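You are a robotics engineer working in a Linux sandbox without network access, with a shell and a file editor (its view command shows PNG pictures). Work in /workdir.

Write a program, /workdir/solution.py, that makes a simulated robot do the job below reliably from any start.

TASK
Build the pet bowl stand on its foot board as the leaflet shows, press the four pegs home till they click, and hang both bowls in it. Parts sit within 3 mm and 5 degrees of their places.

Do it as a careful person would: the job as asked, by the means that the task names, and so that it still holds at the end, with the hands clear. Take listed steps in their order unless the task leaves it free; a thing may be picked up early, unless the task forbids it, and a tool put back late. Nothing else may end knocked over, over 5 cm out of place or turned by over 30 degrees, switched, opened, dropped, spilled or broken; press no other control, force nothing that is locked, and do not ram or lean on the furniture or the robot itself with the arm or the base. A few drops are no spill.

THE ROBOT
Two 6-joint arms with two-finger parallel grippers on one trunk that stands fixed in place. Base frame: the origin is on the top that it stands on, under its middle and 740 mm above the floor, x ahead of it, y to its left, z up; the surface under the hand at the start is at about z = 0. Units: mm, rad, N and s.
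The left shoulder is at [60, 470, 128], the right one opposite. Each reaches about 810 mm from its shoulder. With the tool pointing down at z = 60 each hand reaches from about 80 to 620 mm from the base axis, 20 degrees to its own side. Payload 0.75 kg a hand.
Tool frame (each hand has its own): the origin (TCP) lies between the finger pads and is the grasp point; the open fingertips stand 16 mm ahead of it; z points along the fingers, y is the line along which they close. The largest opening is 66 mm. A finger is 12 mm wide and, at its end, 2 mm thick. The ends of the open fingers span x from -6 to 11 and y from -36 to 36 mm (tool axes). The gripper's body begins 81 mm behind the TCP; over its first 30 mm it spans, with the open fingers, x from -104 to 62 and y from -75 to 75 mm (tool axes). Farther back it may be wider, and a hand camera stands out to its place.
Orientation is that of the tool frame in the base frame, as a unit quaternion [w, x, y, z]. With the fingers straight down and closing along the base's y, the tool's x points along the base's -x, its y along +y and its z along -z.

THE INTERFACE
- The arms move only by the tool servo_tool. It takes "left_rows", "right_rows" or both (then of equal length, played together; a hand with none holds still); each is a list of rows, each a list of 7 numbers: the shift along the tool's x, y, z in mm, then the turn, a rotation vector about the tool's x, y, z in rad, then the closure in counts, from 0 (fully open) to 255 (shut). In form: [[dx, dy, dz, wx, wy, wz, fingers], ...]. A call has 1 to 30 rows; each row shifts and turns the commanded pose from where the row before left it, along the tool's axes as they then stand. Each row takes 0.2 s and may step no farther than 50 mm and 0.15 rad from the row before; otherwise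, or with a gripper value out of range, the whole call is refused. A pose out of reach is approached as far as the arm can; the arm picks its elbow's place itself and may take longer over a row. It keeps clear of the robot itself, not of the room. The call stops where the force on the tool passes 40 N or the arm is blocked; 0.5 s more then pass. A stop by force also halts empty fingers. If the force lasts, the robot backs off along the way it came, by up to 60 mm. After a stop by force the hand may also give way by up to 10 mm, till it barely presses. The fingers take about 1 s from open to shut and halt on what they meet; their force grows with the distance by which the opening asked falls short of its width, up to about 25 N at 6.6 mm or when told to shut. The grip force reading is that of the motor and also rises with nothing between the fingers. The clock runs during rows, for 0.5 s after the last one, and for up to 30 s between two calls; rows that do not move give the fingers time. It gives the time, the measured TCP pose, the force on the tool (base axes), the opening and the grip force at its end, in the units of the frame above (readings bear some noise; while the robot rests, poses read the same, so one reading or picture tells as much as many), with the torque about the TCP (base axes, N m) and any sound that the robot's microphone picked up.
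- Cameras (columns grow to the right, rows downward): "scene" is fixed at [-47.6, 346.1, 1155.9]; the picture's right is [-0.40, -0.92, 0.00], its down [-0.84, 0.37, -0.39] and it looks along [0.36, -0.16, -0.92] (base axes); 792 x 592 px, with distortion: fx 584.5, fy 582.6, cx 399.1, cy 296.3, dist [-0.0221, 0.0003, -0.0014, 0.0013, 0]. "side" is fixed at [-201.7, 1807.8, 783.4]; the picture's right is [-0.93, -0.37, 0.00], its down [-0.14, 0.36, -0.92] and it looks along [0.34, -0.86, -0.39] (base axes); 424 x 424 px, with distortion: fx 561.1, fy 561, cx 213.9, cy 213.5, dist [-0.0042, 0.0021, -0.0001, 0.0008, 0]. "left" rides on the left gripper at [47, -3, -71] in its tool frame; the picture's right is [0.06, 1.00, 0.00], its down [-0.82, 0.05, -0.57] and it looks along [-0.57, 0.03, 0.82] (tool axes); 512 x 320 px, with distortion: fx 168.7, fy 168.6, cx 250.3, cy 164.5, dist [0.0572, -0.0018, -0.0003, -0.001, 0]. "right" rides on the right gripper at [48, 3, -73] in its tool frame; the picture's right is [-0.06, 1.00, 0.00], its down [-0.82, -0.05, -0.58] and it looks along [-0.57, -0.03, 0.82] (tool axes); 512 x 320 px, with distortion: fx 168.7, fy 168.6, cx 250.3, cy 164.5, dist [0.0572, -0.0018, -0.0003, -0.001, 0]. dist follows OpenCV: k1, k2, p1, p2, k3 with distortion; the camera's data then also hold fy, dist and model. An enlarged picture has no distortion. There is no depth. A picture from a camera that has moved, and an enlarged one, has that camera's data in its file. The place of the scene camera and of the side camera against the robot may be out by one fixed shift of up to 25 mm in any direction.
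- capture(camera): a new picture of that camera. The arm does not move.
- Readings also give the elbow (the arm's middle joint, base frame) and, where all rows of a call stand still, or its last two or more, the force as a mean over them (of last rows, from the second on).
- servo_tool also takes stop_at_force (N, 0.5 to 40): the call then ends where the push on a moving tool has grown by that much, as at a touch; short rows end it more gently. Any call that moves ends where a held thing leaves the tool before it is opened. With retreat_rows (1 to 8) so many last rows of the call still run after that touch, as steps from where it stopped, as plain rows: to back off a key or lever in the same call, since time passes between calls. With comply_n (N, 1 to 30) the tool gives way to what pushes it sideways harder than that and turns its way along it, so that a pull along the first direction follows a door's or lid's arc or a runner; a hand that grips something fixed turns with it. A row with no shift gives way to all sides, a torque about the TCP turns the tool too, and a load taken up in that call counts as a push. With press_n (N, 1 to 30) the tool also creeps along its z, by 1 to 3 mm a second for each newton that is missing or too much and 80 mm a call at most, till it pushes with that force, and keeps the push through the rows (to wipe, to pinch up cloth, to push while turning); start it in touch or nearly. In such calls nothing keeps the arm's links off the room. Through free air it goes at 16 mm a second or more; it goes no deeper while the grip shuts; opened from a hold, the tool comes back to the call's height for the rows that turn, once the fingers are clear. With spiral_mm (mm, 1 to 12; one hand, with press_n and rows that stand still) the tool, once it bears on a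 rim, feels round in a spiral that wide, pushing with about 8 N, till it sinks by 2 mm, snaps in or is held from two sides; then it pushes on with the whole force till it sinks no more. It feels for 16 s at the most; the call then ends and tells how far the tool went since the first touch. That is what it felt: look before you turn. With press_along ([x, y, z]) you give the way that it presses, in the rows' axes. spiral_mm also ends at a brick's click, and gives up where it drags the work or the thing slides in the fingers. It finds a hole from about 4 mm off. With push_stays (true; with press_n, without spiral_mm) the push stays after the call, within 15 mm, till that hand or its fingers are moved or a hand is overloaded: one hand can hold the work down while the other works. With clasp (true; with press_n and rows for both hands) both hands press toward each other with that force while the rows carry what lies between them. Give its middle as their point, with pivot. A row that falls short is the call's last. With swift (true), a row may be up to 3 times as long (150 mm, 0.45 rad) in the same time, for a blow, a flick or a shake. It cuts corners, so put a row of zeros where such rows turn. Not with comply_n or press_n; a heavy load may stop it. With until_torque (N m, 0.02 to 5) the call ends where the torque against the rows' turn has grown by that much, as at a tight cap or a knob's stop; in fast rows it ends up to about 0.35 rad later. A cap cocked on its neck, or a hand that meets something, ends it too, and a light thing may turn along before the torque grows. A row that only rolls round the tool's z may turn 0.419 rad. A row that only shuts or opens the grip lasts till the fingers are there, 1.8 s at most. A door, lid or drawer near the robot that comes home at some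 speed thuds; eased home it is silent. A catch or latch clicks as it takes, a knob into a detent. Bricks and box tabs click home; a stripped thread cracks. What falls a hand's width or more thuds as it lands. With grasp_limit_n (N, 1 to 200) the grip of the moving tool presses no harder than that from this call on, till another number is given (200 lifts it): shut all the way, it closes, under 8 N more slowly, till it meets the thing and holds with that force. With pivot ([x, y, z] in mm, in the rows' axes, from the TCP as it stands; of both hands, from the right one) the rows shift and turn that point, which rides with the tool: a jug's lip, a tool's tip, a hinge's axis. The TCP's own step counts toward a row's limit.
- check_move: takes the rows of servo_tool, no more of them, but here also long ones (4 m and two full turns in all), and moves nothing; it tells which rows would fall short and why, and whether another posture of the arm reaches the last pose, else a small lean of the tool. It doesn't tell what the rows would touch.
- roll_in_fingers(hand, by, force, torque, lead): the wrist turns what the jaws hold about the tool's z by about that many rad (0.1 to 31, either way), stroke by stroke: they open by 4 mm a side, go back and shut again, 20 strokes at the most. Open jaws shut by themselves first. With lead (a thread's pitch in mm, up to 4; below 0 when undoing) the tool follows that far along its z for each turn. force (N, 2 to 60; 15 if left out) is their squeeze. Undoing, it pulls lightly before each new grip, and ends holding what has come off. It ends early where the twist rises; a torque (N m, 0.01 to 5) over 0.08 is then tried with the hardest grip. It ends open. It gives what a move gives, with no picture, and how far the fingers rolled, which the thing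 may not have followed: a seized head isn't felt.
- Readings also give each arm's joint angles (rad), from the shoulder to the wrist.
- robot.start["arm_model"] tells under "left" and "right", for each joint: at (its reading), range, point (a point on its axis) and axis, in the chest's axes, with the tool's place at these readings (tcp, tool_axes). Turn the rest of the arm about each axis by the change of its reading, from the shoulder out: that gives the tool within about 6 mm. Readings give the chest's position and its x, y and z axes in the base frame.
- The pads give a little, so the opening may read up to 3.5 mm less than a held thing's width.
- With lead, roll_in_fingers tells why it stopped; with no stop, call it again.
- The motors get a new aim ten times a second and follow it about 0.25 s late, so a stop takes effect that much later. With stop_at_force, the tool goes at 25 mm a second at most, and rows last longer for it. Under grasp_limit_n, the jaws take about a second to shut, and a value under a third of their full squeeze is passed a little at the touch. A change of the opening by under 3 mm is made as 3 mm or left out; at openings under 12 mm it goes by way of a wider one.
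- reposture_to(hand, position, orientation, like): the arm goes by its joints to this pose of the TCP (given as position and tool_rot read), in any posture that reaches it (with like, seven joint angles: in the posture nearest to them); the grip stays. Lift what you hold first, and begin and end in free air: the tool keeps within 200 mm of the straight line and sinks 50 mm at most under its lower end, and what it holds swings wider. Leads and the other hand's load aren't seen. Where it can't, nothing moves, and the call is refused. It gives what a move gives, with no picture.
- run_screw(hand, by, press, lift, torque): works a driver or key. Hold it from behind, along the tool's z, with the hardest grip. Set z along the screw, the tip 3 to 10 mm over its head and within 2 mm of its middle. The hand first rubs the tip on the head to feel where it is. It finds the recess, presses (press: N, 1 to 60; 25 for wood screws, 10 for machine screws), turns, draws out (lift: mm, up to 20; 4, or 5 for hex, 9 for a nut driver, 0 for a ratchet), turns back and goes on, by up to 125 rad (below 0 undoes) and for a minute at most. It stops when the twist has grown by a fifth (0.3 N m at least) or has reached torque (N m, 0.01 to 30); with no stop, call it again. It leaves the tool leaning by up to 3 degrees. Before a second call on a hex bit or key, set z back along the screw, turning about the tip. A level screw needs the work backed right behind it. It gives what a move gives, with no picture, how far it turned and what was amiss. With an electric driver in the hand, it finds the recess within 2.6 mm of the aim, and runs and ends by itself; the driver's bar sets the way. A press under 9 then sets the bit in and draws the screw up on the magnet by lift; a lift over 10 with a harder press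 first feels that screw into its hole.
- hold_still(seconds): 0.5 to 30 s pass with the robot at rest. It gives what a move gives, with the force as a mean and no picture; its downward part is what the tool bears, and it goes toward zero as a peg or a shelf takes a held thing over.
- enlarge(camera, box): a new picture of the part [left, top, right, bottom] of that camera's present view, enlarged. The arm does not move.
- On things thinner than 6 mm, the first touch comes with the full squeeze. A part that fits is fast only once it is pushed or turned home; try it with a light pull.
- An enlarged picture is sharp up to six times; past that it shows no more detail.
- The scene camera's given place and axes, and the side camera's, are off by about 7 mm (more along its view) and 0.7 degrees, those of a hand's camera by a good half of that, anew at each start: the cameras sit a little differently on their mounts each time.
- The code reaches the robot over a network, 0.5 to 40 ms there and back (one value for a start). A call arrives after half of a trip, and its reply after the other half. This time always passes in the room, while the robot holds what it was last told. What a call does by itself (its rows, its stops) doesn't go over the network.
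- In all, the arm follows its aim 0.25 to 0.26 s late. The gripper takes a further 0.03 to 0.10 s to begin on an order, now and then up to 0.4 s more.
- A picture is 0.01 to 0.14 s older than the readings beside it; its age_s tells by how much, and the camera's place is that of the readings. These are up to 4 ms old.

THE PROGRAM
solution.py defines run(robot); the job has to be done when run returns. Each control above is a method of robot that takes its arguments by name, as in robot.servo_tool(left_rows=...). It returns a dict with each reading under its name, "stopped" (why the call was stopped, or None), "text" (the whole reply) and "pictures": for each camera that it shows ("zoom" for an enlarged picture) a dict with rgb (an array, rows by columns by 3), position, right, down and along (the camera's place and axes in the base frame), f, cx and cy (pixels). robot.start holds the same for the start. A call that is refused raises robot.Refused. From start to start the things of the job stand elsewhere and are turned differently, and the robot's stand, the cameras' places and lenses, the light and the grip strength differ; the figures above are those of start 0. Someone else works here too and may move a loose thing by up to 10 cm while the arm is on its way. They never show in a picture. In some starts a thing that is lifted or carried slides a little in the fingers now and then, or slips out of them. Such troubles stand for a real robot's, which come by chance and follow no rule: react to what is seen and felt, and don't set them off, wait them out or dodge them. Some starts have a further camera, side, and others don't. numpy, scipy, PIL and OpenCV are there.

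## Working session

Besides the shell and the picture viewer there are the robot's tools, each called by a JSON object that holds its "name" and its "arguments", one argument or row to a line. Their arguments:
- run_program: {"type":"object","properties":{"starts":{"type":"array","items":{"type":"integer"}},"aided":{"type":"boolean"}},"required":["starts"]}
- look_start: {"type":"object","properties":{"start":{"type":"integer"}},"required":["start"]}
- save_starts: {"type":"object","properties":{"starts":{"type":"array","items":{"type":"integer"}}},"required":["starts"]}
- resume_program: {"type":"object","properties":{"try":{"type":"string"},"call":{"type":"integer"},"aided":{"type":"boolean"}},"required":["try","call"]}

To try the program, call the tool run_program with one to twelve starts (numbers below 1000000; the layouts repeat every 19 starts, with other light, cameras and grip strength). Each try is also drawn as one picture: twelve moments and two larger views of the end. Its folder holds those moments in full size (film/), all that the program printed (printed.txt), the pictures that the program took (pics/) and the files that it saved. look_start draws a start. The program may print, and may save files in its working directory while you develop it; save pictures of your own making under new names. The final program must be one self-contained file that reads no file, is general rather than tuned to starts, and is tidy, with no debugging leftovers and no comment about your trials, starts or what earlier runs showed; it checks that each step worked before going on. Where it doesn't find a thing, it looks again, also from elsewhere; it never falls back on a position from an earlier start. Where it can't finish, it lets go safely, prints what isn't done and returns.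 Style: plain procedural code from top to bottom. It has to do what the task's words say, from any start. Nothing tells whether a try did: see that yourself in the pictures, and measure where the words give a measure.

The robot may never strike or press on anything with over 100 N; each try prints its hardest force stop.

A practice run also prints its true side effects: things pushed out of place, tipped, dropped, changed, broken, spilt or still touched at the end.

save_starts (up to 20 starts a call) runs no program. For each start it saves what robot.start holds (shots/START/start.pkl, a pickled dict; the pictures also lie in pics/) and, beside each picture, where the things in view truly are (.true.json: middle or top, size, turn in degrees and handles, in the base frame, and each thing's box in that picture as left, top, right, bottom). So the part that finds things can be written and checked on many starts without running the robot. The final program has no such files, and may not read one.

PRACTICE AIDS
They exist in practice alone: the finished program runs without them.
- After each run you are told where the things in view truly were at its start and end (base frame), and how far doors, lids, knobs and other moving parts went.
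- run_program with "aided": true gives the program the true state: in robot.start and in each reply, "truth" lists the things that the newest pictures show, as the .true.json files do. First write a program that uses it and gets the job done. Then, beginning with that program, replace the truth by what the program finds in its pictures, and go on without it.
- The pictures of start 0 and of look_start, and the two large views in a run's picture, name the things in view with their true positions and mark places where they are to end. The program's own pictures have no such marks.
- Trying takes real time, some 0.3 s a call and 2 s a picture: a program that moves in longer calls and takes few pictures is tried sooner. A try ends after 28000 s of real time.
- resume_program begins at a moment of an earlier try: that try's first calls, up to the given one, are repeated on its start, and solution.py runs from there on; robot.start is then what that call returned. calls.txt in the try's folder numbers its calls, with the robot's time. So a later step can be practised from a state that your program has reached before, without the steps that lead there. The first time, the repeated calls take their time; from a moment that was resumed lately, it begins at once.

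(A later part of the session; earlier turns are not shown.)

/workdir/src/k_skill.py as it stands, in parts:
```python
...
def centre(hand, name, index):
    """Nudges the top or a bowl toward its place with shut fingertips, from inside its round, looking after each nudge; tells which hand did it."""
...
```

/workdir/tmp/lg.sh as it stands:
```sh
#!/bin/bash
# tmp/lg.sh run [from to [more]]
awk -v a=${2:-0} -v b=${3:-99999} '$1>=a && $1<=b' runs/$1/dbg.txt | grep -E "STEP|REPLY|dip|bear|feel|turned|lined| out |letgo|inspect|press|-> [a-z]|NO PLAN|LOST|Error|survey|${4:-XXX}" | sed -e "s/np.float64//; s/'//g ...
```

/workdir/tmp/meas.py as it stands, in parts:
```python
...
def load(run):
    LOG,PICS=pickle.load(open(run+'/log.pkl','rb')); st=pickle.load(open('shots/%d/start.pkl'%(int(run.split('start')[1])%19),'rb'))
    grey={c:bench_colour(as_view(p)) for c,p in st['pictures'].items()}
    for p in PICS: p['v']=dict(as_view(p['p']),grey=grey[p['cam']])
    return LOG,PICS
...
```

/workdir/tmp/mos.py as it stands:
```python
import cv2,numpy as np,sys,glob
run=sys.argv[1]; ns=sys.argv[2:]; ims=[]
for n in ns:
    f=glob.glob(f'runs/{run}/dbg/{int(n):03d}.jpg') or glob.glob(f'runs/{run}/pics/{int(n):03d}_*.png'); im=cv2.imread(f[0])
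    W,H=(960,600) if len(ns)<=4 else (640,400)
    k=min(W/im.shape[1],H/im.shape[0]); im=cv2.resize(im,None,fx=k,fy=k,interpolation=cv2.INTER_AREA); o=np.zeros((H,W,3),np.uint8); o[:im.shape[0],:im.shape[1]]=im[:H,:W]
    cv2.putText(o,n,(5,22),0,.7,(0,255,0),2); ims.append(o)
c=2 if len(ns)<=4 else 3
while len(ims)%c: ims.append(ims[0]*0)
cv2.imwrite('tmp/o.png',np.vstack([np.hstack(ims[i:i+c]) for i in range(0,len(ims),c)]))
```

{"name": "run_program", "arguments": {
  "starts": [209,211,216,218,221,222,223,224,225,226,227,214]
}}

```text
start 209: the program ran to its end; ended at 1339 s after 1235 calls; force stops 0; side effects: none; picture: runs/037_start209/film.png
truly, at the start (base frame, mm): foot board middle [242.0, 259.0, 12.0], turned 8.0 degrees; stand leg middle [148.0, -167.0, 15.0], turned -148.0 degrees; stand leg middle [264.0, -238.0, 15.0], turned 175.0 degrees; stand leg middle [366.0, -226.0, 15.0], turned 175.0 degrees; stand leg middle [451.0, -144.0, 15.0], turned -173.0 degrees; long rail middle [468.0, 215.0, 14.0], turned -88.0 degrees; end rail middle [192.0, 693.0, 14.0], turned -135.0 degrees; long rail middle [505.0, 205.0, 14.0], turned -90.0 degrees; end rail middle [616.0, 666.0, 14.0], turned -11.0 degrees; narrow cross rail middle [574.0, -298.0, 10.0], turned -122.0 degrees; two-hole stand top middle [335.0, 531.0, 7.0], turned 4.0 degrees; steel pet bowl middle [285.0, -64.0, 20.0], turned 17.0 degrees; steel pet bowl middle [557.0, -112.0, 20.0], turned -99.0 degrees; dark peg middle [627.0, 483.0, 7.0], turned 62.0 degrees; dark peg middle [351.0, 69.0, 7.0], turned 24.0 degrees; dark peg middle [489.0, 5.0, 7.0], turned -50.0 degrees
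truly, at the end (base frame, mm): foot board middle [242.0, 259.0, 12.0], turned 7.0 degrees; stand leg middle [90.0, 306.0, 60.0], turned -83.0 degrees; stand leg middle [394.0, 213.0, 60.0], turned 97.0 degrees; stand leg middle [107.0, 175.0, 60.0], turned 7.0 degrees; stand leg middle [377.0, 344.0, 60.0], turned -173.0 degrees; long rail middle [251.0, 194.0, 100.0], turned 7.0 degrees; end rail middle [98.0, 240.0, 100.0], turned 97.0 degrees; long rail middle [234.0, 325.0, 100.0], turned -172.0 degrees; end rail middle [386.0, 278.0, 100.0], turned -83.0 degrees; narrow cross rail middle [242.0, 259.0, 104.0], turned -82.0 degrees; two-hole stand top middle [242.0, 259.0, 121.0], turned 7.0 degrees; steel pet bowl middle [173.0, 250.0, 111.0], turned 52.0 degrees; steel pet bowl middle [312.0, 268.0, 111.0], turned 32.0 degrees; dark peg middle [90.0, 306.0, 119.0], turned 143.0 degrees; dark peg middle [107.0, 175.0, 119.0], turned -177.0 degrees; dark peg middle [394.0, 213.0, 119.0], turned -128.0 degrees
leg 2 pick slipped out
bowl 2 place beside its seat
no plan bowl
no plan bowl
no plan bowl
Not built in: bowl
seated 15 cpu 152 wall 1781

start 211: the program ran to its end; ended at 1506 s after 1365 calls; force stops 1, the hardest at 40 N; side effects: none; picture: runs/037_start211/film.png
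truly, at the start (base frame, mm): foot board middle [287.0, 66.0, 12.0], turned -92.0 degrees; stand leg middle [242.0, -405.0, 15.0], turned -176.0 degrees; stand leg middle [303.0, -394.0, 15.0], turned -165.0 degrees; stand leg middle [374.0, -398.0, 15.0], turned -167.0 degrees; stand leg middle [478.0, -368.0, 15.0], turned -148.0 degrees; long rail middle [424.0, 18.0, 14.0], turned -84.0 degrees; end rail middle [285.0, 549.0, 14.0], turned -119.0 degrees; long rail middle [505.0, 55.0, 14.0], turned -90.0 degrees; end rail middle [123.0, 313.0, 14.0], turned -55.0 degrees; narrow cross rail middle [584.0, -297.0, 10.0], turned -52.0 degrees; two-hole stand top middle [379.0, 383.0, 7.0], turned 2.0 degrees; steel pet bowl middle [268.0, -216.0, 20.0], turned -98.0 degrees; steel pet bowl middle [437.0, -222.0, 20.0], turned -91.0 degrees; dark peg middle [421.0, 230.0, 7.0], turned 74.0 degrees; dark peg middle [490.0, 229.0, 7.0], turned 96.0 degrees; dark peg middle [540.0, 222.0, 7.0], turned -167.0 degrees
truly, at the end (base frame, mm): foot board middle [287.0, 66.0, 12.0], turned -92.0 degrees; stand leg middle [217.0, -77.0, 60.0], turned -2.0 degrees; stand leg middle [349.0, -81.0, 60.0], turned 88.0 degrees; stand leg middle [357.0, 209.0, 60.0], turned 178.0 degrees; stand leg middle [226.0, 213.0, 60.0], turned -92.0 degrees; long rail middle [221.0, 68.0, 100.0], turned -92.0 degrees; long rail middle [353.0, 64.0, 100.0], turned 88.0 degrees; end rail middle [283.0, -79.0, 100.0], turned -2.0 degrees; narrow cross rail middle [287.0, 66.0, 104.0], turned -2.0 degrees; two-hole stand top middle [288.0, 66.0, 121.0], turned 88.0 degrees; steel pet bowl middle [286.0, -4.0, 111.0], turned -144.0 degrees; steel pet bowl middle [290.0, 137.0, 111.0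], turned -121.0 degrees; dark peg middle [226.0, 213.0, 119.0], turned -141.0 degrees; dark peg middle [349.0, -81.0, 119.0], turned 119.0 degrees; dark peg middle [357.0, 209.0, 119.0], turned -163.0 degrees; dark peg middle [217.0, -77.0, 119.0], turned -52.0 degrees
top place beside its seat
peg 1 pick cannot get at it
bowl 1 pick not there
bowl 1 pick not there
The stand is built and both bowls hang in it.
seated 16 cpu 170 wall 1921

start 216: the program ran to its end; ended at 1253 s after 1175 calls; force stops 0; side effects: none; picture: runs/037_start216/film.png
truly, at the start (base frame, mm): foot board middle [158.0, 231.0, 12.0], turned 31.0 degrees; stand leg middle [134.0, -141.0, 15.0], turned 178.0 degrees; stand leg middle [217.0, -193.0, 15.0], turned -154.0 degrees; stand leg middle [303.0, -207.0, 15.0], turned 173.0 degrees; stand leg middle [389.0, -120.0, 15.0], turned 177.0 degrees; long rail middle [457.0, 207.0, 14.0], turned -98.0 degrees; end rail middle [268.0, 645.0, 14.0], turned 156.0 degrees; long rail middle [387.0, 153.0, 14.0], turned -88.0 degrees; end rail middle [422.0, 628.0, 14.0], turned -1.0 degrees; narrow cross rail middle [340.0, -330.0, 10.0], turned -27.0 degrees; two-hole stand top middle [360.0, 508.0, 7.0], turned -2.0 degrees; steel pet bowl middle [258.0, -30.0, 20.0], turned -99.0 degrees; steel pet bowl middle [499.0, -65.0, 20.0], turned -96.0 degrees; dark peg middle [392.0, 363.0, 7.0], turned 76.0 degrees; dark peg middle [535.0, 61.0, 7.0], turned -76.0 degrees; dark peg middle [561.0, 406.0, 7.0], turned 41.0 degrees
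truly, at the end (base frame, mm): foot board middle [158.0, 231.0, 12.0], turned 31.0 degrees; stand leg middle [248.0, 362.0, 60.0], turned -149.0 degrees; stand leg middle [0.0, 212.0, 60.0], turned -59.0 degrees; stand leg middle [316.0, 249.0, 60.0], turned 121.0 degrees; stand leg middle [68.0, 100.0, 60.0], turned 31.0 degrees; long rail middle [124.0, 287.0, 100.0], turned -149.0 degrees; end rail middle [282.0, 306.0, 100.0], turned 121.0 degrees; long rail middle [192.0, 174.0, 100.0], turned 31.0 degrees; end rail middle [34.0, 156.0, 100.0], turned -59.0 degrees; narrow cross rail middle [158.0, 230.0, 104.0], turned 121.0 degrees; two-hole stand top middle [158.0, 230.0, 121.0], turned 31.0 degrees; steel pet bowl middle [217.0, 266.0, 111.0], turned -65.0 degrees; steel pet bowl middle [97.0, 194.0, 111.0], turned -80.0 degrees; dark peg middle [316.0, 249.0, 119.0], turned 177.0 degrees; dark peg middle [68.0, 100.0, 119.0], turned 176.0 degrees; dark peg middle [0.0, 212.0, 119.0], turned 103.0 degrees
The stand is built and both bowls hang in it.
seated 16 cpu 138 wall 1742

start 218: the program ran to its end; ended at 685 s after 629 calls; force stops 0; side effects: none; picture: runs/037_start218/film.png
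truly, at the start (base frame, mm): foot board middle [169.0, 216.0, 12.0], turned 15.0 degrees; stand leg middle [177.0, -307.0, 15.0], turned -151.0 degrees; stand leg middle [263.0, -301.0, 15.0], turned -170.0 degrees; stand leg middle [312.0, -254.0, 15.0], turned -170.0 degrees; stand leg middle [369.0, -286.0, 15.0], turned -178.0 degrees; long rail middle [407.0, 188.0, 14.0], turned -89.0 degrees; end rail middle [402.0, 565.0, 14.0], turned -175.0 degrees; long rail middle [448.0, 189.0, 14.0], turned -89.0 degrees; end rail middle [381.0, 646.0, 14.0], turned 146.0 degrees; narrow cross rail middle [515.0, -256.0, 10.0], turned 162.0 degrees; two-hole stand top middle [350.0, 448.0, 7.0], turned -1.0 degrees; steel pet bowl middle [171.0, -84.0, 20.0], turned -111.0 degrees; steel pet bowl middle [410.0, -116.0, 20.0], turned -89.0 degrees; dark peg middle [500.0, 253.0, 25.0], turned -93.0 degrees; dark peg middle [498.0, 209.0, 25.0], turned -93.0 degrees; dark peg middle [380.0, -6.0, 7.0], turned 144.0 degrees
truly, at the end (base frame, mm): foot board middle [169.0, 216.0, 12.0], turned 15.0 degrees; stand leg middle [12.0, 243.0, 61.0], turned -75.0 degrees; stand leg middle [292.0, 317.0, 61.0], turned -165.0 degrees; stand leg middle [326.0, 189.0, 61.0], turned 105.0 degrees; stand leg middle [45.0, 115.0, 61.0], turned 15.0 degrees; long rail middle [186.0, 152.0, 100.0], turned 15.0 degrees; end rail middle [309.0, 253.0, 100.0], turned 105.0 degrees; long rail middle [152.0, 280.0, 100.0], turned -165.0 degrees; end rail middle [28.0, 179.0, 100.0], turned 105.0 degrees; narrow cross rail middle [515.0, -256.0, 10.0], turned 162.0 degrees; two-hole stand top middle [350.0, 448.0, 7.0], turned -1.0 degrees; steel pet bowl middle [171.0, -84.0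, 20.0], turned -111.0 degrees; steel pet bowl middle [410.0, -116.0, 20.0], turned -89.0 degrees; dark peg middle [500.0, 253.0, 25.0], turned -93.0 degrees; dark peg middle [498.0, 209.0, 25.0], turned -93.0 degrees; dark peg middle [380.0, -6.0, 7.0], turned 144.0 degrees
leg 3 place does not go home
cross rail pick no free way
cross rail pick no free way
cross rail pick no free way
cross rail pick no free way
cross rail pick no free way
seated 8 cpu 73 wall 765

start 221: the program ran to its end; ended at 821 s after 673 calls; force stops 0; side effects: none; picture: runs/037_start221/film.png
truly, at the start (base frame, mm): foot board middle [338.0, 109.0, 12.0], turned -92.0 degrees; stand leg middle [182.0, -300.0, 15.0], turned -140.0 degrees; stand leg middle [279.0, -266.0, 15.0], turned -161.0 degrees; stand leg middle [376.0, -335.0, 15.0], turned -160.0 degrees; stand leg middle [465.0, -308.0, 15.0], turned 172.0 degrees; long rail middle [468.0, 123.0, 14.0], turned -93.0 degrees; end rail middle [385.0, 529.0, 14.0], turned 174.0 degrees; long rail middle [505.0, 105.0, 14.0], turned -90.0 degrees; end rail middle [535.0, 558.0, 14.0], turned 74.0 degrees; narrow cross rail middle [528.0, -157.0, 10.0], turned 64.0 degrees; two-hole stand top middle [380.0, 397.0, 7.0], turned 0.0 degrees; steel pet bowl middle [151.0, -35.0, 20.0], turned 83.0 degrees; steel pet bowl middle [399.0, -167.0, 20.0], turned -87.0 degrees; dark peg middle [540.0, -71.0, 7.0], turned 179.0 degrees; dark peg middle [638.0, -135.0, 7.0], turned -73.0 degrees; dark peg middle [653.0, -229.0, 7.0], turned -51.0 degrees
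truly, at the end (base frame, mm): foot board middle [341.0, 147.0, 12.0], turned -101.0 degrees; stand leg middle [434.0, 277.0, 61.0], turned 169.0 degrees; stand leg middle [249.0, 18.0, 61.0], turned -11.0 degrees; stand leg middle [304.0, 302.0, 61.0], turned -101.0 degrees; stand leg middle [378.0, -8.0, 61.0], turned 79.0 degrees; long rail middle [468.0, 123.0, 14.0], turned -93.0 degrees; end rail middle [385.0, 529.0, 14.0], turned 174.0 degrees; long rail middle [505.0, 105.0, 14.0], turned -90.0 degrees; end rail middle [535.0, 558.0, 14.0], turned 74.0 degrees; narrow cross rail middle [528.0, -157.0, 10.0], turned 64.0 degrees; two-hole stand top middle [373.0, 413.0, 7.0], turned -4.0 degrees; steel pet bowl middle [151.0, -35.0, 20.0], turned 83.0 degrees; steel pet bowl middle [399.0, -167.0, 20.0], turned -87.0 degrees; dark peg middle [540.0, -71.0, 7.0], turned 179.0 degrees; dark peg middle [638.0, -135.0, 7.0], turned -73.0 degrees; dark peg middle [653.0, -229.0, 7.0], turned -51.0 degrees
leg 3 place beside its seat
leg 4 place does not go in
no plan leg
leg 3 pick not there
leg 3 pick missed
leg 3 pick not there
leg 3 pick not there
seated 3 cpu 96 wall 968

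start 222: the program ran to its end; ended at 1491 s after 1381 calls; force stops 0; side effects: none; picture: runs/037_start222/film.png
truly, at the start (base frame, mm): foot board middle [322.0, 14.0, 12.0], turned -91.0 degrees; stand leg middle [220.0, -430.0, 15.0], turned 175.0 degrees; stand leg middle [303.0, -463.0, 15.0], turned -161.0 degrees; stand leg middle [371.0, -415.0, 15.0], turned -159.0 degrees; stand leg middle [456.0, -401.0, 15.0], turned -178.0 degrees; long rail middle [452.0, -35.0, 14.0], turned -92.0 degrees; end rail middle [611.0, 410.0, 14.0], turned -121.0 degrees; long rail middle [504.0, -4.0, 14.0], turned -84.0 degrees; end rail middle [270.0, 497.0, 14.0], turned 27.0 degrees; narrow cross rail middle [576.0, -428.0, 10.0], turned 93.0 degrees; two-hole stand top middle [334.0, 324.0, 7.0], turned -1.0 degrees; steel pet bowl middle [216.0, -252.0, 20.0], turned -5.0 degrees; steel pet bowl middle [414.0, -253.0, 20.0], turned 1.0 degrees; dark peg middle [553.0, -210.0, 7.0], turned 27.0 degrees; dark peg middle [539.0, 170.0, 7.0], turned 49.0 degrees; dark peg middle [464.0, 186.0, 7.0], turned 142.0 degrees
truly, at the end (base frame, mm): foot board middle [326.0, 15.0, 12.0], turned -90.0 degrees; stand leg middle [392.0, -130.0, 60.0], turned 90.0 degrees; stand leg middle [260.0, 160.0, 60.0], turned -90.0 degrees; stand leg middle [260.0, -130.0, 60.0], turned 0.0 degrees; stand leg middle [392.0, 161.0, 60.0], turned -180.0 degrees; long rail middle [260.0, 15.0, 100.0], turned -90.0 degrees; end rail middle [326.0, -130.0, 100.0], turned 0.0 degrees; long rail middle [392.0, 16.0, 100.0], turned 90.0 degrees; end rail middle [326.0, 160.0, 100.0], turned 0.0 degrees; narrow cross rail middle [326.0, 16.0, 104.0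], turned 0.0 degrees; two-hole stand top middle [326.0, 16.0, 121.0], turned 90.0 degrees; steel pet bowl middle [325.0, -55.0, 111.0], turned -79.0 degrees; steel pet bowl middle [326.0, 86.0, 111.0], turned -44.0 degrees; dark peg middle [392.0, -130.0, 119.0], turned -155.0 degrees; dark peg middle [260.0, -130.0, 119.0], turned 157.0 degrees; dark peg middle [392.0, 161.0, 119.0], turned -146.0 degrees
leg 3 place beside its seat
The stand is built and both bowls hang in it.
seated 16 cpu 153 wall 2048

start 223: the program ran to its end; ended at 635 s after 514 calls; force stops 0; side effects: none; picture: runs/037_start223/film.png
truly, at the start (base frame, mm): foot board middle [316.0, 190.0, 12.0], turned -92.0 degrees; stand leg middle [156.0, -125.0, 15.0], turned 160.0 degrees; stand leg middle [288.0, -213.0, 15.0], turned -170.0 degrees; stand leg middle [351.0, -252.0, 15.0], turned -175.0 degrees; stand leg middle [426.0, -206.0, 15.0], turned -154.0 degrees; long rail middle [463.0, 173.0, 14.0], turned -86.0 degrees; end rail middle [140.0, 257.0, 14.0], turned -44.0 degrees; long rail middle [505.0, 205.0, 14.0], turned -90.0 degrees; end rail middle [444.0, 713.0, 14.0], turned -24.0 degrees; narrow cross rail middle [500.0, -331.0, 10.0], turned 1.0 degrees; two-hole stand top middle [404.0, 529.0, 7.0], turned 0.0 degrees; steel pet bowl middle [301.0, -71.0, 20.0], turned -83.0 degrees; steel pet bowl middle [457.0, -69.0, 20.0], turned -90.0 degrees; dark peg middle [451.0, 397.0, 7.0], turned -101.0 degrees; dark peg middle [517.0, 388.0, 7.0], turned -78.0 degrees; dark peg middle [508.0, -229.0, 7.0], turned -104.0 degrees
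truly, at the end (base frame, mm): foot board middle [335.0, 211.0, 12.0], turned -82.0 degrees; stand leg middle [289.0, 59.0, 61.0], turned 8.0 degrees; stand leg middle [250.0, 346.0, 61.0], turned -83.0 degrees; stand leg middle [381.0, 364.0, 61.0], turned -172.0 degrees; stand leg middle [420.0, 76.0, 61.0], turned 98.0 degrees; long rail middle [463.0, 173.0, 14.0], turned -86.0 degrees; end rail middle [140.0, 257.0, 14.0], turned -44.0 degrees; long rail middle [505.0, 205.0, 14.0], turned -90.0 degrees; end rail middle [444.0, 713.0, 14.0], turned -24.0 degrees; narrow cross rail middle [500.0, -331.0, 10.0], turned 1.0 degrees; two-hole stand top middle [404.0, 529.0, 7.0], turned 0.0 degrees; steel pet bowl middle [301.0, -71.0, 20.0], turned -83.0 degrees; steel pet bowl middle [457.0, -69.0, 20.0], turned -90.0 degrees; dark peg middle [451.0, 397.0, 7.0], turned -101.0 degrees; dark peg middle [517.0, 388.0, 7.0], turned -78.0 degrees; dark peg middle [508.0, -229.0, 7.0], turned -104.0 degrees
leg 4 place beside its seat
no plan leg
no plan leg
leg 4 pick not there
leg 4 pick not there
no plan leg
no plan leg
no plan leg
Not built in: leg, long rail, long rail, end rail, end rail, cross rail, top, peg, peg, peg, peg, bowl, bowl
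seated 3 cpu 85 wall 657

start 224: the program ran to its end; ended at 1235 s after 1132 calls; force stops 0; side effects: none; picture: runs/037_start224/film.png
truly, at the start (base frame, mm): foot board middle [196.0, 74.0, 12.0], turned -94.0 degrees; stand leg middle [143.0, -231.0, 15.0], turned -151.0 degrees; stand leg middle [247.0, -396.0, 15.0], turned -176.0 degrees; stand leg middle [366.0, -406.0, 15.0], turned 174.0 degrees; stand leg middle [441.0, -367.0, 15.0], turned -162.0 degrees; long rail middle [469.0, 108.0, 14.0], turned -94.0 degrees; end rail middle [218.0, 522.0, 14.0], turned 115.0 degrees; long rail middle [412.0, -128.0, 14.0], turned 0.0 degrees; end rail middle [540.0, 530.0, 14.0], turned 138.0 degrees; narrow cross rail middle [605.0, -338.0, 10.0], turned 166.0 degrees; two-hole stand top middle [395.0, 350.0, 7.0], turned 0.0 degrees; steel pet bowl middle [296.0, -225.0, 20.0], turned -91.0 degrees; steel pet bowl middle [455.0, -215.0, 20.0], turned -90.0 degrees; dark peg middle [351.0, 19.0, 7.0], turned 67.0 degrees; dark peg middle [374.0, 124.0, 7.0], turned 78.0 degrees; dark peg middle [675.0, -224.0, 7.0], turned -13.0 degrees
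truly, at the end (base frame, mm): foot board middle [195.0, 75.0, 12.0], turned -95.0 degrees; stand leg middle [272.0, 214.0, 60.0], turned 175.0 degrees; stand leg middle [249.0, -75.0, 60.0], turned 85.0 degrees; stand leg middle [117.0, -64.0, 60.0], turned -5.0 degrees; stand leg middle [141.0, 225.0, 60.0], turned -95.0 degrees; long rail middle [129.0, 81.0, 100.0], turned -95.0 degrees; end rail middle [183.0, -69.0, 100.0], turned -5.0 degrees; long rail middle [261.0, 70.0, 100.0], turned 85.0 degrees; end rail middle [207.0, 220.0, 100.0], turned 175.0 degrees; narrow cross rail middle [195.0, 75.0, 104.0], turned -5.0 degrees; two-hole stand top middle [196.0, 75.0, 121.0], turned 85.0 degrees; steel pet bowl middle [192.0, 6.0, 111.0], turned -49.0 degrees; steel pet bowl middle [202.0, 146.0, 111.0], turned -111.0 degrees; dark peg middle [272.0, 214.0, 119.0], turned 77.0 degrees; dark peg middle [249.0, -75.0, 119.0], turned 66.0 degrees; dark peg middle [117.0, -64.0, 119.0], turned -30.0 degrees
The stand is built and both bowls hang in it.
seated 16 cpu 137 wall 1745

start 225: the program ran to its end; ended at 1201 s after 1141 calls; force stops 0; side effects: none; picture: runs/037_start225/film.png
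truly, at the start (base frame, mm): foot board middle [321.0, 114.0, 12.0], turned -95.0 degrees; stand leg middle [145.0, -233.0, 15.0], turned -152.0 degrees; stand leg middle [278.0, -343.0, 15.0], turned 175.0 degrees; stand leg middle [370.0, -356.0, 15.0], turned 178.0 degrees; stand leg middle [438.0, -326.0, 15.0], turned 179.0 degrees; long rail middle [452.0, 91.0, 14.0], turned -88.0 degrees; end rail middle [181.0, 357.0, 14.0], turned -95.0 degrees; long rail middle [493.0, 131.0, 14.0], turned -88.0 degrees; end rail middle [493.0, 568.0, 14.0], turned 74.0 degrees; narrow cross rail middle [613.0, -334.0, 10.0], turned 51.0 degrees; two-hole stand top middle [386.0, 408.0, 7.0], turned 179.0 degrees; steel pet bowl middle [275.0, -164.0, 20.0], turned -86.0 degrees; steel pet bowl middle [480.0, -177.0, 20.0], turned -86.0 degrees; dark peg middle [539.0, 273.0, 7.0], turned -79.0 degrees; dark peg middle [505.0, -69.0, 7.0], turned -129.0 degrees; dark peg middle [558.0, 83.0, 25.0], turned -90.0 degrees
truly, at the end (base frame, mm): foot board middle [315.0, 115.0, 12.0], turned -95.0 degrees; stand leg middle [369.0, -35.0, 60.0], turned 85.0 degrees; stand leg middle [238.0, -24.0, 60.0], turned -5.0 degrees; stand leg middle [261.0, 265.0, 60.0], turned -94.0 degrees; stand leg middle [393.0, 255.0, 60.0], turned 176.0 degrees; long rail middle [250.0, 121.0, 100.0], turned -95.0 degrees; end rail middle [304.0, -29.0, 100.0], turned 175.0 degrees; long rail middle [381.0, 110.0, 100.0], turned 85.0 degrees; end rail middle [327.0, 260.0, 100.0], turned -5.0 degrees; narrow cross rail middle [315.0, 115.0, 104.0], turned 175.0 degrees; two-hole stand top middle [315.0, 115.0, 121.0], turned 85.0 degrees; steel pet bowl middle [310.0, 45.0, 111.0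], turned -137.0 degrees; steel pet bowl middle [320.0, 185.0, 111.0], turned -127.0 degrees; dark peg middle [261.0, 265.0, 119.0], turned -81.0 degrees; dark peg middle [369.0, -35.0, 120.0], turned -179.0 degrees; dark peg middle [393.0, 255.0, 119.0], turned -47.0 degrees
The stand is built and both bowls hang in it.
seated 16 cpu 150 wall 1673

start 226: the program ran to its end; ended at 1032 s after 767 calls; force stops 0; side effects: none; picture: runs/037_start226/film.png
truly, at the start (base frame, mm): foot board middle [285.0, 89.0, 12.0], turned -89.0 degrees; stand leg middle [143.0, -241.0, 15.0], turned 158.0 degrees; stand leg middle [293.0, -341.0, 15.0], turned 176.0 degrees; stand leg middle [383.0, -326.0, 15.0], turned -170.0 degrees; stand leg middle [453.0, -319.0, 15.0], turned -173.0 degrees; long rail middle [435.0, 111.0, 14.0], turned 93.0 degrees; end rail middle [280.0, 512.0, 14.0], turned 1.0 degrees; long rail middle [502.0, 105.0, 14.0], turned -95.0 degrees; end rail middle [362.0, 570.0, 14.0], turned -163.0 degrees; narrow cross rail middle [462.0, -132.0, 10.0], turned 87.0 degrees; two-hole stand top middle [334.0, 388.0, 7.0], turned -3.0 degrees; steel pet bowl middle [299.0, -169.0, 20.0], turned -86.0 degrees; steel pet bowl middle [566.0, -280.0, 20.0], turned -2.0 degrees; dark peg middle [570.0, 359.0, 7.0], turned -91.0 degrees; dark peg middle [541.0, -16.0, 7.0], turned 118.0 degrees; dark peg middle [415.0, -128.0, 7.0], turned -38.0 degrees
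truly, at the end (base frame, mm): foot board middle [283.0, 138.0, 12.0], turned -98.0 degrees; stand leg middle [368.0, 272.0, 61.0], turned 173.0 degrees; stand leg middle [198.0, 3.0, 61.0], turned -8.0 degrees; stand leg middle [328.0, -15.0, 61.0], turned 82.0 degrees; stand leg middle [237.0, 290.0, 61.0], turned -98.0 degrees; long rail middle [435.0, 111.0, 14.0], turned 93.0 degrees; end rail middle [280.0, 512.0, 14.0], turned 1.0 degrees; long rail middle [502.0, 105.0, 14.0], turned -95.0 degrees; end rail middle [362.0, 570.0, 14.0], turned -163.0 degrees; narrow cross rail middle [462.0, -132.0, 10.0], turned 87.0 degrees; two-hole stand top middle [336.0, 388.0, 7.0], turned -8.0 degrees; steel pet bowl middle [299.0, -169.0, 20.0], turned -86.0 degrees; steel pet bowl middle [566.0, -280.0, 20.0], turned -2.0 degrees; dark peg middle [570.0, 359.0, 7.0], turned -91.0 degrees; dark peg middle [541.0, -16.0, 7.0], turned 118.0 degrees; dark peg middle [415.0, -128.0, 7.0], turned -38.0 degrees
leg 2 place beside its seat
leg 1 place does not go in
no plan leg
leg 2 pick not there
leg 2 pick not there
leg 2 pick not there
no plan leg
no plan leg
no plan leg
Not built in: leg, long rail, long rail, end rail, end rail, cross rail, top, peg, peg, peg, peg, bowl, bowl
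seated 3 cpu 127 wall 1159

start 227: the program ran to its end; ended at 1299 s after 1203 calls; force stops 0; side effects: none; picture: runs/037_start227/film.png
truly, at the start (base frame, mm): foot board middle [202.0, 110.0, 12.0], turned -70.0 degrees; stand leg middle [203.0, -318.0, 15.0], turned -163.0 degrees; stand leg middle [274.0, -332.0, 15.0], turned -152.0 degrees; stand leg middle [338.0, -216.0, 15.0], turned -171.0 degrees; stand leg middle [436.0, -325.0, 15.0], turned 178.0 degrees; long rail middle [461.0, 90.0, 14.0], turned -91.0 degrees; end rail middle [184.0, 391.0, 14.0], turned -97.0 degrees; long rail middle [503.0, 102.0, 14.0], turned -89.0 degrees; end rail middle [342.0, 581.0, 14.0], turned -163.0 degrees; narrow cross rail middle [621.0, -273.0, 10.0], turned 89.0 degrees; two-hole stand top middle [395.0, 400.0, 7.0], turned 0.0 degrees; steel pet bowl middle [166.0, -170.0, 20.0], turned 90.0 degrees; steel pet bowl middle [474.0, -152.0, 20.0], turned -84.0 degrees; dark peg middle [385.0, -52.0, 7.0], turned -68.0 degrees; dark peg middle [372.0, 44.0, 7.0], turned 154.0 degrees; dark peg middle [560.0, 240.0, 7.0], turned 38.0 degrees
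truly, at the end (base frame, mm): foot board middle [203.0, 110.0, 12.0], turned -70.0 degrees; stand leg middle [215.0, 269.0, 60.0], turned -160.0 degrees; stand leg middle [91.0, 224.0, 60.0], turned -70.0 degrees; stand leg middle [189.0, -49.0, 60.0], turned 20.0 degrees; stand leg middle [314.0, -5.0, 60.0], turned 110.0 degrees; long rail middle [140.0, 87.0, 100.0], turned -70.0 degrees; end rail middle [251.0, -27.0, 100.0], turned 20.0 degrees; long rail middle [265.0, 132.0, 100.0], turned 110.0 degrees; end rail middle [153.0, 246.0, 100.0], turned 20.0 degrees; narrow cross rail middle [202.0, 110.0, 104.0], turned -160.0 degrees; two-hole stand top middle [203.0, 110.0, 121.0], turned -70.0 degrees; steel pet bowl middle [179.0, 176.0, 111.0], turned 172.0 degrees; steel pet bowl middle [227.0, 46.0, 111.0], turned -112.0 degrees; dark peg middle [91.0, 224.0, 119.0], turned 168.0 degrees; dark peg middle [314.0, -5.0, 119.0], turned -167.0 degrees; dark peg middle [215.0, 269.0, 119.0], turned -154.0 degrees
bowl 2 pick not there
The stand is built and both bowls hang in it.
seated 16 cpu 148 wall 1744

start 214: the program ran to its end; ended at 1448 s after 1389 calls; force stops 1, the hardest at 46 N; side effects: none; picture: runs/037_start214/film.png
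truly, at the start (base frame, mm): foot board middle [331.0, 104.0, 12.0], turned -88.0 degrees; stand leg middle [166.0, -271.0, 15.0], turned -156.0 degrees; stand leg middle [285.0, -354.0, 15.0], turned -145.0 degrees; stand leg middle [376.0, -321.0, 15.0], turned -172.0 degrees; stand leg middle [431.0, -333.0, 15.0], turned -177.0 degrees; long rail middle [455.0, 105.0, 14.0], turned -90.0 degrees; end rail middle [177.0, 212.0, 14.0], turned -86.0 degrees; long rail middle [500.0, 105.0, 14.0], turned -88.0 degrees; end rail middle [460.0, 596.0, 14.0], turned 6.0 degrees; narrow cross rail middle [638.0, -229.0, 10.0], turned 75.0 degrees; two-hole stand top middle [441.0, 423.0, 7.0], turned 0.0 degrees; steel pet bowl middle [283.0, -164.0, 20.0], turned -92.0 degrees; steel pet bowl middle [448.0, -174.0, 20.0], turned -93.0 degrees; dark peg middle [544.0, 183.0, 25.0], turned -87.0 degrees; dark peg middle [506.0, -67.0, 7.0], turned 94.0 degrees; dark peg middle [486.0, 283.0, 7.0], turned 41.0 degrees
truly, at the end (base frame, mm): foot board middle [331.0, 104.0, 12.0], turned -88.0 degrees; stand leg middle [392.0, 251.0, 61.0], turned -178.0 degrees; stand leg middle [260.0, 246.0, 61.0], turned -88.0 degrees; stand leg middle [403.0, -38.0, 61.0], turned 92.0 degrees; stand leg middle [271.0, -43.0, 61.0], turned 2.0 degrees; long rail middle [265.0, 101.0, 100.0], turned -88.0 degrees; end rail middle [337.0, -41.0, 100.0], turned 2.0 degrees; long rail middle [398.0, 106.0, 100.0], turned 92.0 degrees; end rail middle [326.0, 249.0, 100.0], turned 2.0 degrees; narrow cross rail middle [332.0, 104.0, 104.0], turned 2.0 degrees; two-hole stand top middle [332.0, 104.0, 121.0], turned 92.0 degrees; steel pet bowl middle [335.0, 33.0, 111.0], turned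 -74.0 degrees; steel pet bowl middle [328.0, 175.0, 111.0], turned -140.0 degrees; dark peg middle [392.0, 251.0, 119.0], turned 5.0 degrees; dark peg middle [403.0, -38.0, 119.0], turned 136.0 degrees; dark peg middle [260.0, 246.0, 119.0], turned -160.0 degrees
cross rail place does not go in
The stand is built and both bowls hang in it.
seated 16 cpu 157 wall 2132
```

```bash
cd /workdir
for r in 223 221 226; do echo == $r; n=$(grep -m1 -E "^ *[0-9]+ +[0-9]+ place . -> beside" runs/037_start$r/dbg.txt | awk '{print $1}'); a=$(grep "STEP place" runs/037_start$r/dbg.txt | awk -v n=$n '$1<n {x=$1} END {print x}'); tmp/lg.sh 037_start$r $a $n | cut -c1-150 | head -34; done
```

```text
== 223
 81 112 STEP place left 1 57.1 [(left, 68)] -0.1 cpu 0
101 132 lined 0.0 tilt 1 [[-0.8 0.2 19.7]] [0.3 0.5 0.9]
102 134 dip 7.4 [[-0.5 -0.1 16.0]] [0.6 0.1 0.9] F [-7.2, 9.9, -2.3]
103 135 dip 3.7 [[-0.5 -0.3 15.8]] [0.5 0. 0.8] F [-1.7, 3.5, 4.8]
105 135 out [1] 0 [[-0.3 -0.2 15.8]] [0.5 0. 0.9]
106 135 REPLY servo_tool [the left tool went since the first touch: [-0.2, -0.1, -15.9], stopped in row 2 (left hand): it sank and bears again, or is 
107 141 feel 5 6 None 6.3 s [[-0.8 -0.3 -0.1]] [0.3 0.4 0.6] F [6.3, -9.1, 5.5]
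111 141 letgo [[0.1 -0.3 0.1]] [ 0.4 -0.5 0.4] F [6.3, -9.1, 5.5]
117 146 inspect True [[-6.9 0.3 2.0]] [-0.1 -0. -1.8] sd [0.5 0.4 0.3 0.3 0.4 0.8]
120 146 make_sure left leg 4 1 -> beside its seat cpu 0.7
120 146 place . -> beside its seat cpu 3.6
== 221
 85 116 STEP place left 4 57.0 [(left, 68)] 0.0 cpu 0
 98 128 lined 0.0 tilt 1 [[1.4 0.7 20.7]] [-0.7 0.2 0.5]
 99 130 dip 8.4 [[1.1 1.0 17.3]] [-1.1 0.7 0.5] F [-6.4, 8.7, 8.5]
100 131 dip 5.0 [[1.3 1.1 17.3]] [-1.2 0.7 0.5] F [-6.8, 7.4, 8.6]
102 131 out [1] 0 [[0.8 0.9 17.4]] [-1.2 0.9 0.6]
103 131 REPLY servo_tool [the left tool went since the first touch: [-1.2, 0.8, -16.3], stopped in row 2 (left hand): it sank and bears again, or is h
104 138 feel 5 6 None 6.9 s [[0.3 0.0 1.2]] [-0.9 0.8 0.3] F [-1.0, 1.9, 0.2]
111 140 out [0] 0 [[-0.4 0.1 0.7]] [-0.1 0. 0.2]
111 140 letgo [[-0.4 0.1 0.7]] [-0.1 0. 0.2] F [5.6, -4.7, 1.7]
117 145 inspect True [[5.4 1.4 -2.8]] [ 1.4 -6.2 -0.1] sd [0.7 0.4 0.4 0.3 0.4 0.8]
120 145 make_sure left leg 3 4 -> beside its seat cpu 0.8
120 145 place . -> beside its seat cpu 3.9
== 226
 87 122 STEP place left 4 57.1 [(left, 68)] 0.0 cpu 0
100 132 lined 0.0 tilt 0 [[1.4 0.3 20.1]] [-0.2 0.2 -0.2]
101 134 dip 7.8 [[0.9 0.2 16.8]] [-0.5 0.7 -0.3] F [-3.8, 5.4, 8.4]
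102 135 dip 4.5 [[1.1 0.3 16.8]] [-0.5 0.7 -0.3] F [-4.6, 5.1, 10.9]
104 135 out [1] 0 [[1.1 0.2 16.7]] [-0.5 0.7 -0.4]
105 135 REPLY servo_tool [the left tool went since the first touch: [3.8, -1.3, -9.5], stopped in row 2 (left hand): it sank and bears again, or is he
106 146 feel 5 6 None 11.0 s [[1.9 2.1 7.2]] [-1.8 1.2 0.5] F [-0.1, 2.3, -2.2]
113 149 out [0] 0 [[-1.4 0.4 1.9]] [-0.1 1.8 0.1]
116 151 out [0] 0 [[-1.1 0.1 0.1]] [-0. 0.8 -0.1]
116 151 letgo [[-1.1 0.1 0.1]] [-0. 0.8 -0.1] F [1.7, -4.0, 3.8]
122 155 inspect True [[5.8 0.7 2.6]] [ 0.6 -6.5 0.6] sd [0.7 0.3 0.5 0.3 0.5 0.8]
125 155 make_sure left leg 2 4 -> beside its seat cpu 0.7
125 155 place . -> beside its seat cpu 4.0
```

```bash
cd /workdir; awk '$1>=104 && $1<=132' runs/037_start223/dbg.txt | sed 's/  */ /g' | cut -c1-150 | grep -v "^1[0-9][0-9] [0-9]* \(travel\|CHECK\)" | head -44; python3 - <<'E'
import pickle,numpy as np
C=pickle.load(open('runs/037_start223/calls.pkl','rb'))
for n in range(105,116):
    k,kw,r=C[n-1]
    if 'left_position' in r: print(n,k,len(kw.get('left_rows',[])),r['t'],r['left_position'],r['left_contact_force'],r['left_gripper_width'])
E
python3 tmp/mos.py 037_start223 104 108 109 110 115 116
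```

```text
104 135 obs right board False 0.65 [-0.2 -0.2 -0.5 0.1 0. -0.1] prior [0.3 0.5 0.3 0.1 0.1 0.1]
104 135 obs right leg 4 True 0.98 [ 0.3 0.1 -0.2 0.1 -0.2 0.1] prior [1.7 0.4 0.8 0.2 4. 0.4]
105 135 obs left board True 0.87 [-0.1 -0.1 0. -0.1 0. 0. ] prior [0.4 0.4 0.5 0.2 0.1 0.1]
105 135 obs left leg 4 True 0.99 [-0.2 -0. 0.1 -0.1 0.5 -0.1] prior [0.4 0.1 0.4 0.1 0.4 0.4]
105 135 obs left long rail 1 True 0.85 [ 0.1 -0. -0.3 -0. 0. -0.2] prior [0.3 0.2 0.4 0.2 0.1 0.1]
105 135 see_held leg 4 1 . 0.7 4 -> True 
105 135 out [1] 0 [[-0.3 -0.2 15.8]] [0.5 0. 0.9]
106 135 REPLY servo_tool ['the left tool went since the first touch: [-0.2, -0.1, -15.9]', 'stopped in row 2 (left hand): it sank and bears again, or 
107 141 feel 5 6 None 6.3 s [[-0.8 -0.3 -0.1]] [0.3 0.4 0.6] F [6.3, -9.1, 5.5]
108 141 obs left leg 4 True 0.96 [ 0.3 0. 0.2 0.1 -0.8 -0.1] prior [1.7 0.1 1.5 0.2 2. 0.5]
108 141 obs left board True 0.87 [ 0.1 0.2 -0.4 -0.1 0.1 0.1] prior [2.2 2.2 1. 0.2 0.2 0.7]
108 141 obs left long rail 1 True 0.73 [-0.3 0. -0.2 -0. -0. -0.1] prior [0.8 0.8 0.6 0.2 0.2 0.2]
109 141 obs right board False 0.32 [-0.1 -0.5 -0.2 0.2 -0.1 -0.2] prior [0.5 0.6 0.3 0.1 0.1 0.2]
109 141 obs right leg 4 True 0.92 [-0.9 0.1 -0.2 0.1 -0.2 -0.4] prior [0.4 0.5 0.5 0.2 0.3 0.4]
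110 141 obs left board True 0.88 [ 0.1 0. 0.4 -0.1 -0.1 -0. ] prior [0.2 0.2 0.2 0.1 0.1 0.1]
110 141 obs left leg 4 True 0.97 [ 0.1 0. 0. 0.1 0.1 -0.1] prior [0.2 0.1 0.2 0.1 0.2 0.4]
110 141 obs left long rail 1 True 0.69 [ 0.1 -0.1 0. 0. 0.1 -0.1] prior [0.2 0.3 0.3 0.2 0.1 0.1]
111 141 obs scene board True 1.00 [ 0.5 -0.1 -0.1 -0. -0. -0.1] prior [0.3 0.3 0.3 0.1 0.1 0.1]
111 141 insert left leg 4 1 -> None cpu 1.7
111 141 letgo [[0.1 -0.3 0.1]] [ 0.4 -0.5 0.4] F [6.3, -9.1, 5.5]
113 144 grip left 57.1 -> 57.0 
114 146 slide left . 0.3 -> None 
115 146 obs right board False 0.59 [-0.3 -1.1 -0.3 0. 0.1 -0.4] prior [0.8 0.8 0.3 0.1 0.1 0.3]
115 146 obs right leg 4 True 0.86 [-8.7 0.7 2.5 -0.1 0.1 -2.2] prior [1.3 1.4 1. 1.5 3.8 2. ]
116 146 obs left board True 0.97 [ 2.4 -0.3 0.2 -0.1 -0. 0.3] prior [1.2 1.3 1. 0.3 0.2 0.3]
116 146 obs left leg 4 False 0.25 [ 0.7 -0.7 -0.3 0.3 0.2 0.9] prior [0.6 0.6 0.5 0.4 0.4 0.8]
116 146 obs left long rail 1 True 0.95 [ 1.4 -0.1 -0.2 0. -0.1 -0.1] prior [0.6 0.6 0.6 0.2 0.1 0.2]
116 146 obs left long rail 2 True 0.96 [ 0.3 0.1 -0.6 -0.1 -0. -0.1] prior [0.4 0.3 0.6 0.2 0.1 0.1]
117 146 obs scene board True 0.91 [ 1.1 -0.1 -0.2 0. -0.1 -0.1] prior [0.4 0.3 0.3 0.1 0.1 0.1]
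117 146 obs scene leg 4 False 0.42 [ 0.3 -0.3 -0. -0.1 0.1 1.1] prior [0.5 0.3 0.4 0.3 0.4 0.8]
117 146 inspect True [[-6.9 0.3 2.0]] [-0.1 -0. -1.8] sd [0.5 0.4 0.3 0.3 0.4 0.8]
118 146 settle_twin . leg 4 -> False 
119 146 settle_twin . leg 4 -> False 
120 146 settle_twin . leg 4 -> False 
120 146 astray leg 4 1 -> True 
120 146 make_sure left leg 4 1 -> beside its seat cpu 0.7
120 146 place . -> beside its seat cpu 3.6
132 161 obs scene board True 0.94 [ 0.1 -0.4 -0.7 0.3 0. 0.1] prior [0.2 0.3 0.3 0.1 0.1 0.1]
132 161 obs scene holder False 0.56 [-0.2 -0.1 0.1 -0.1 0. 0.4] prior [0.3 0.4 0.4 0.1 0.1 0.3]
132 161 obs scene long rail 1 True 0.99 [ 0.1 0.1 0. 0.1 -0. 0. ] prior [0.1 0.1 0.3 0.1 0.1 0.1]
132 161 obs scene end rail 1 True 0.96 [-0.1 0.1 -0.1 -0. 0. -0. ] prior [0.3 0.3 0.6 0.1 0.1 0.3]
132 161 obs scene leg 1 True 0.94 [ 0.1 -0. 0.1 0. -0. -0.2] prior [0.4 0.2 0.2 0.1 0.1 0.1]
132 161 obs scene top True 0.95 [ 0.5 0.1 1.5 -0.1 -0.3 0. ] prior [0.2 0.2 0.4 0.1 0.1 0.1]
132 161 obs scene leg 2 True 0.91 [-0. 0.1 0.1 0. 0. -0.2] prior [0.4 0.2 0.2 0.2 0.1 0.1]
106 servo_tool 2 140.6 [373.4, 41.3, 93.2] [1.0, -2.2, 1.7] 29.1
107 reposture_to 0 141.3 [373.3, 41.4, 93.2] [6.3, -9.1, 5.5] 29.1
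112 servo_tool 2 142.9 [373.2, 41.6, 93.1] [8.4, -11.1, 4.2] 29.1
113 servo_tool 1 144.0 [372.9, 41.4, 93.1] [1.0, -2.9, -0.5] 57.0
114 servo_tool 7 145.9 [372.9, 44.1, 157.7] [-4.9, 6.1, -4.7] 57.0
```

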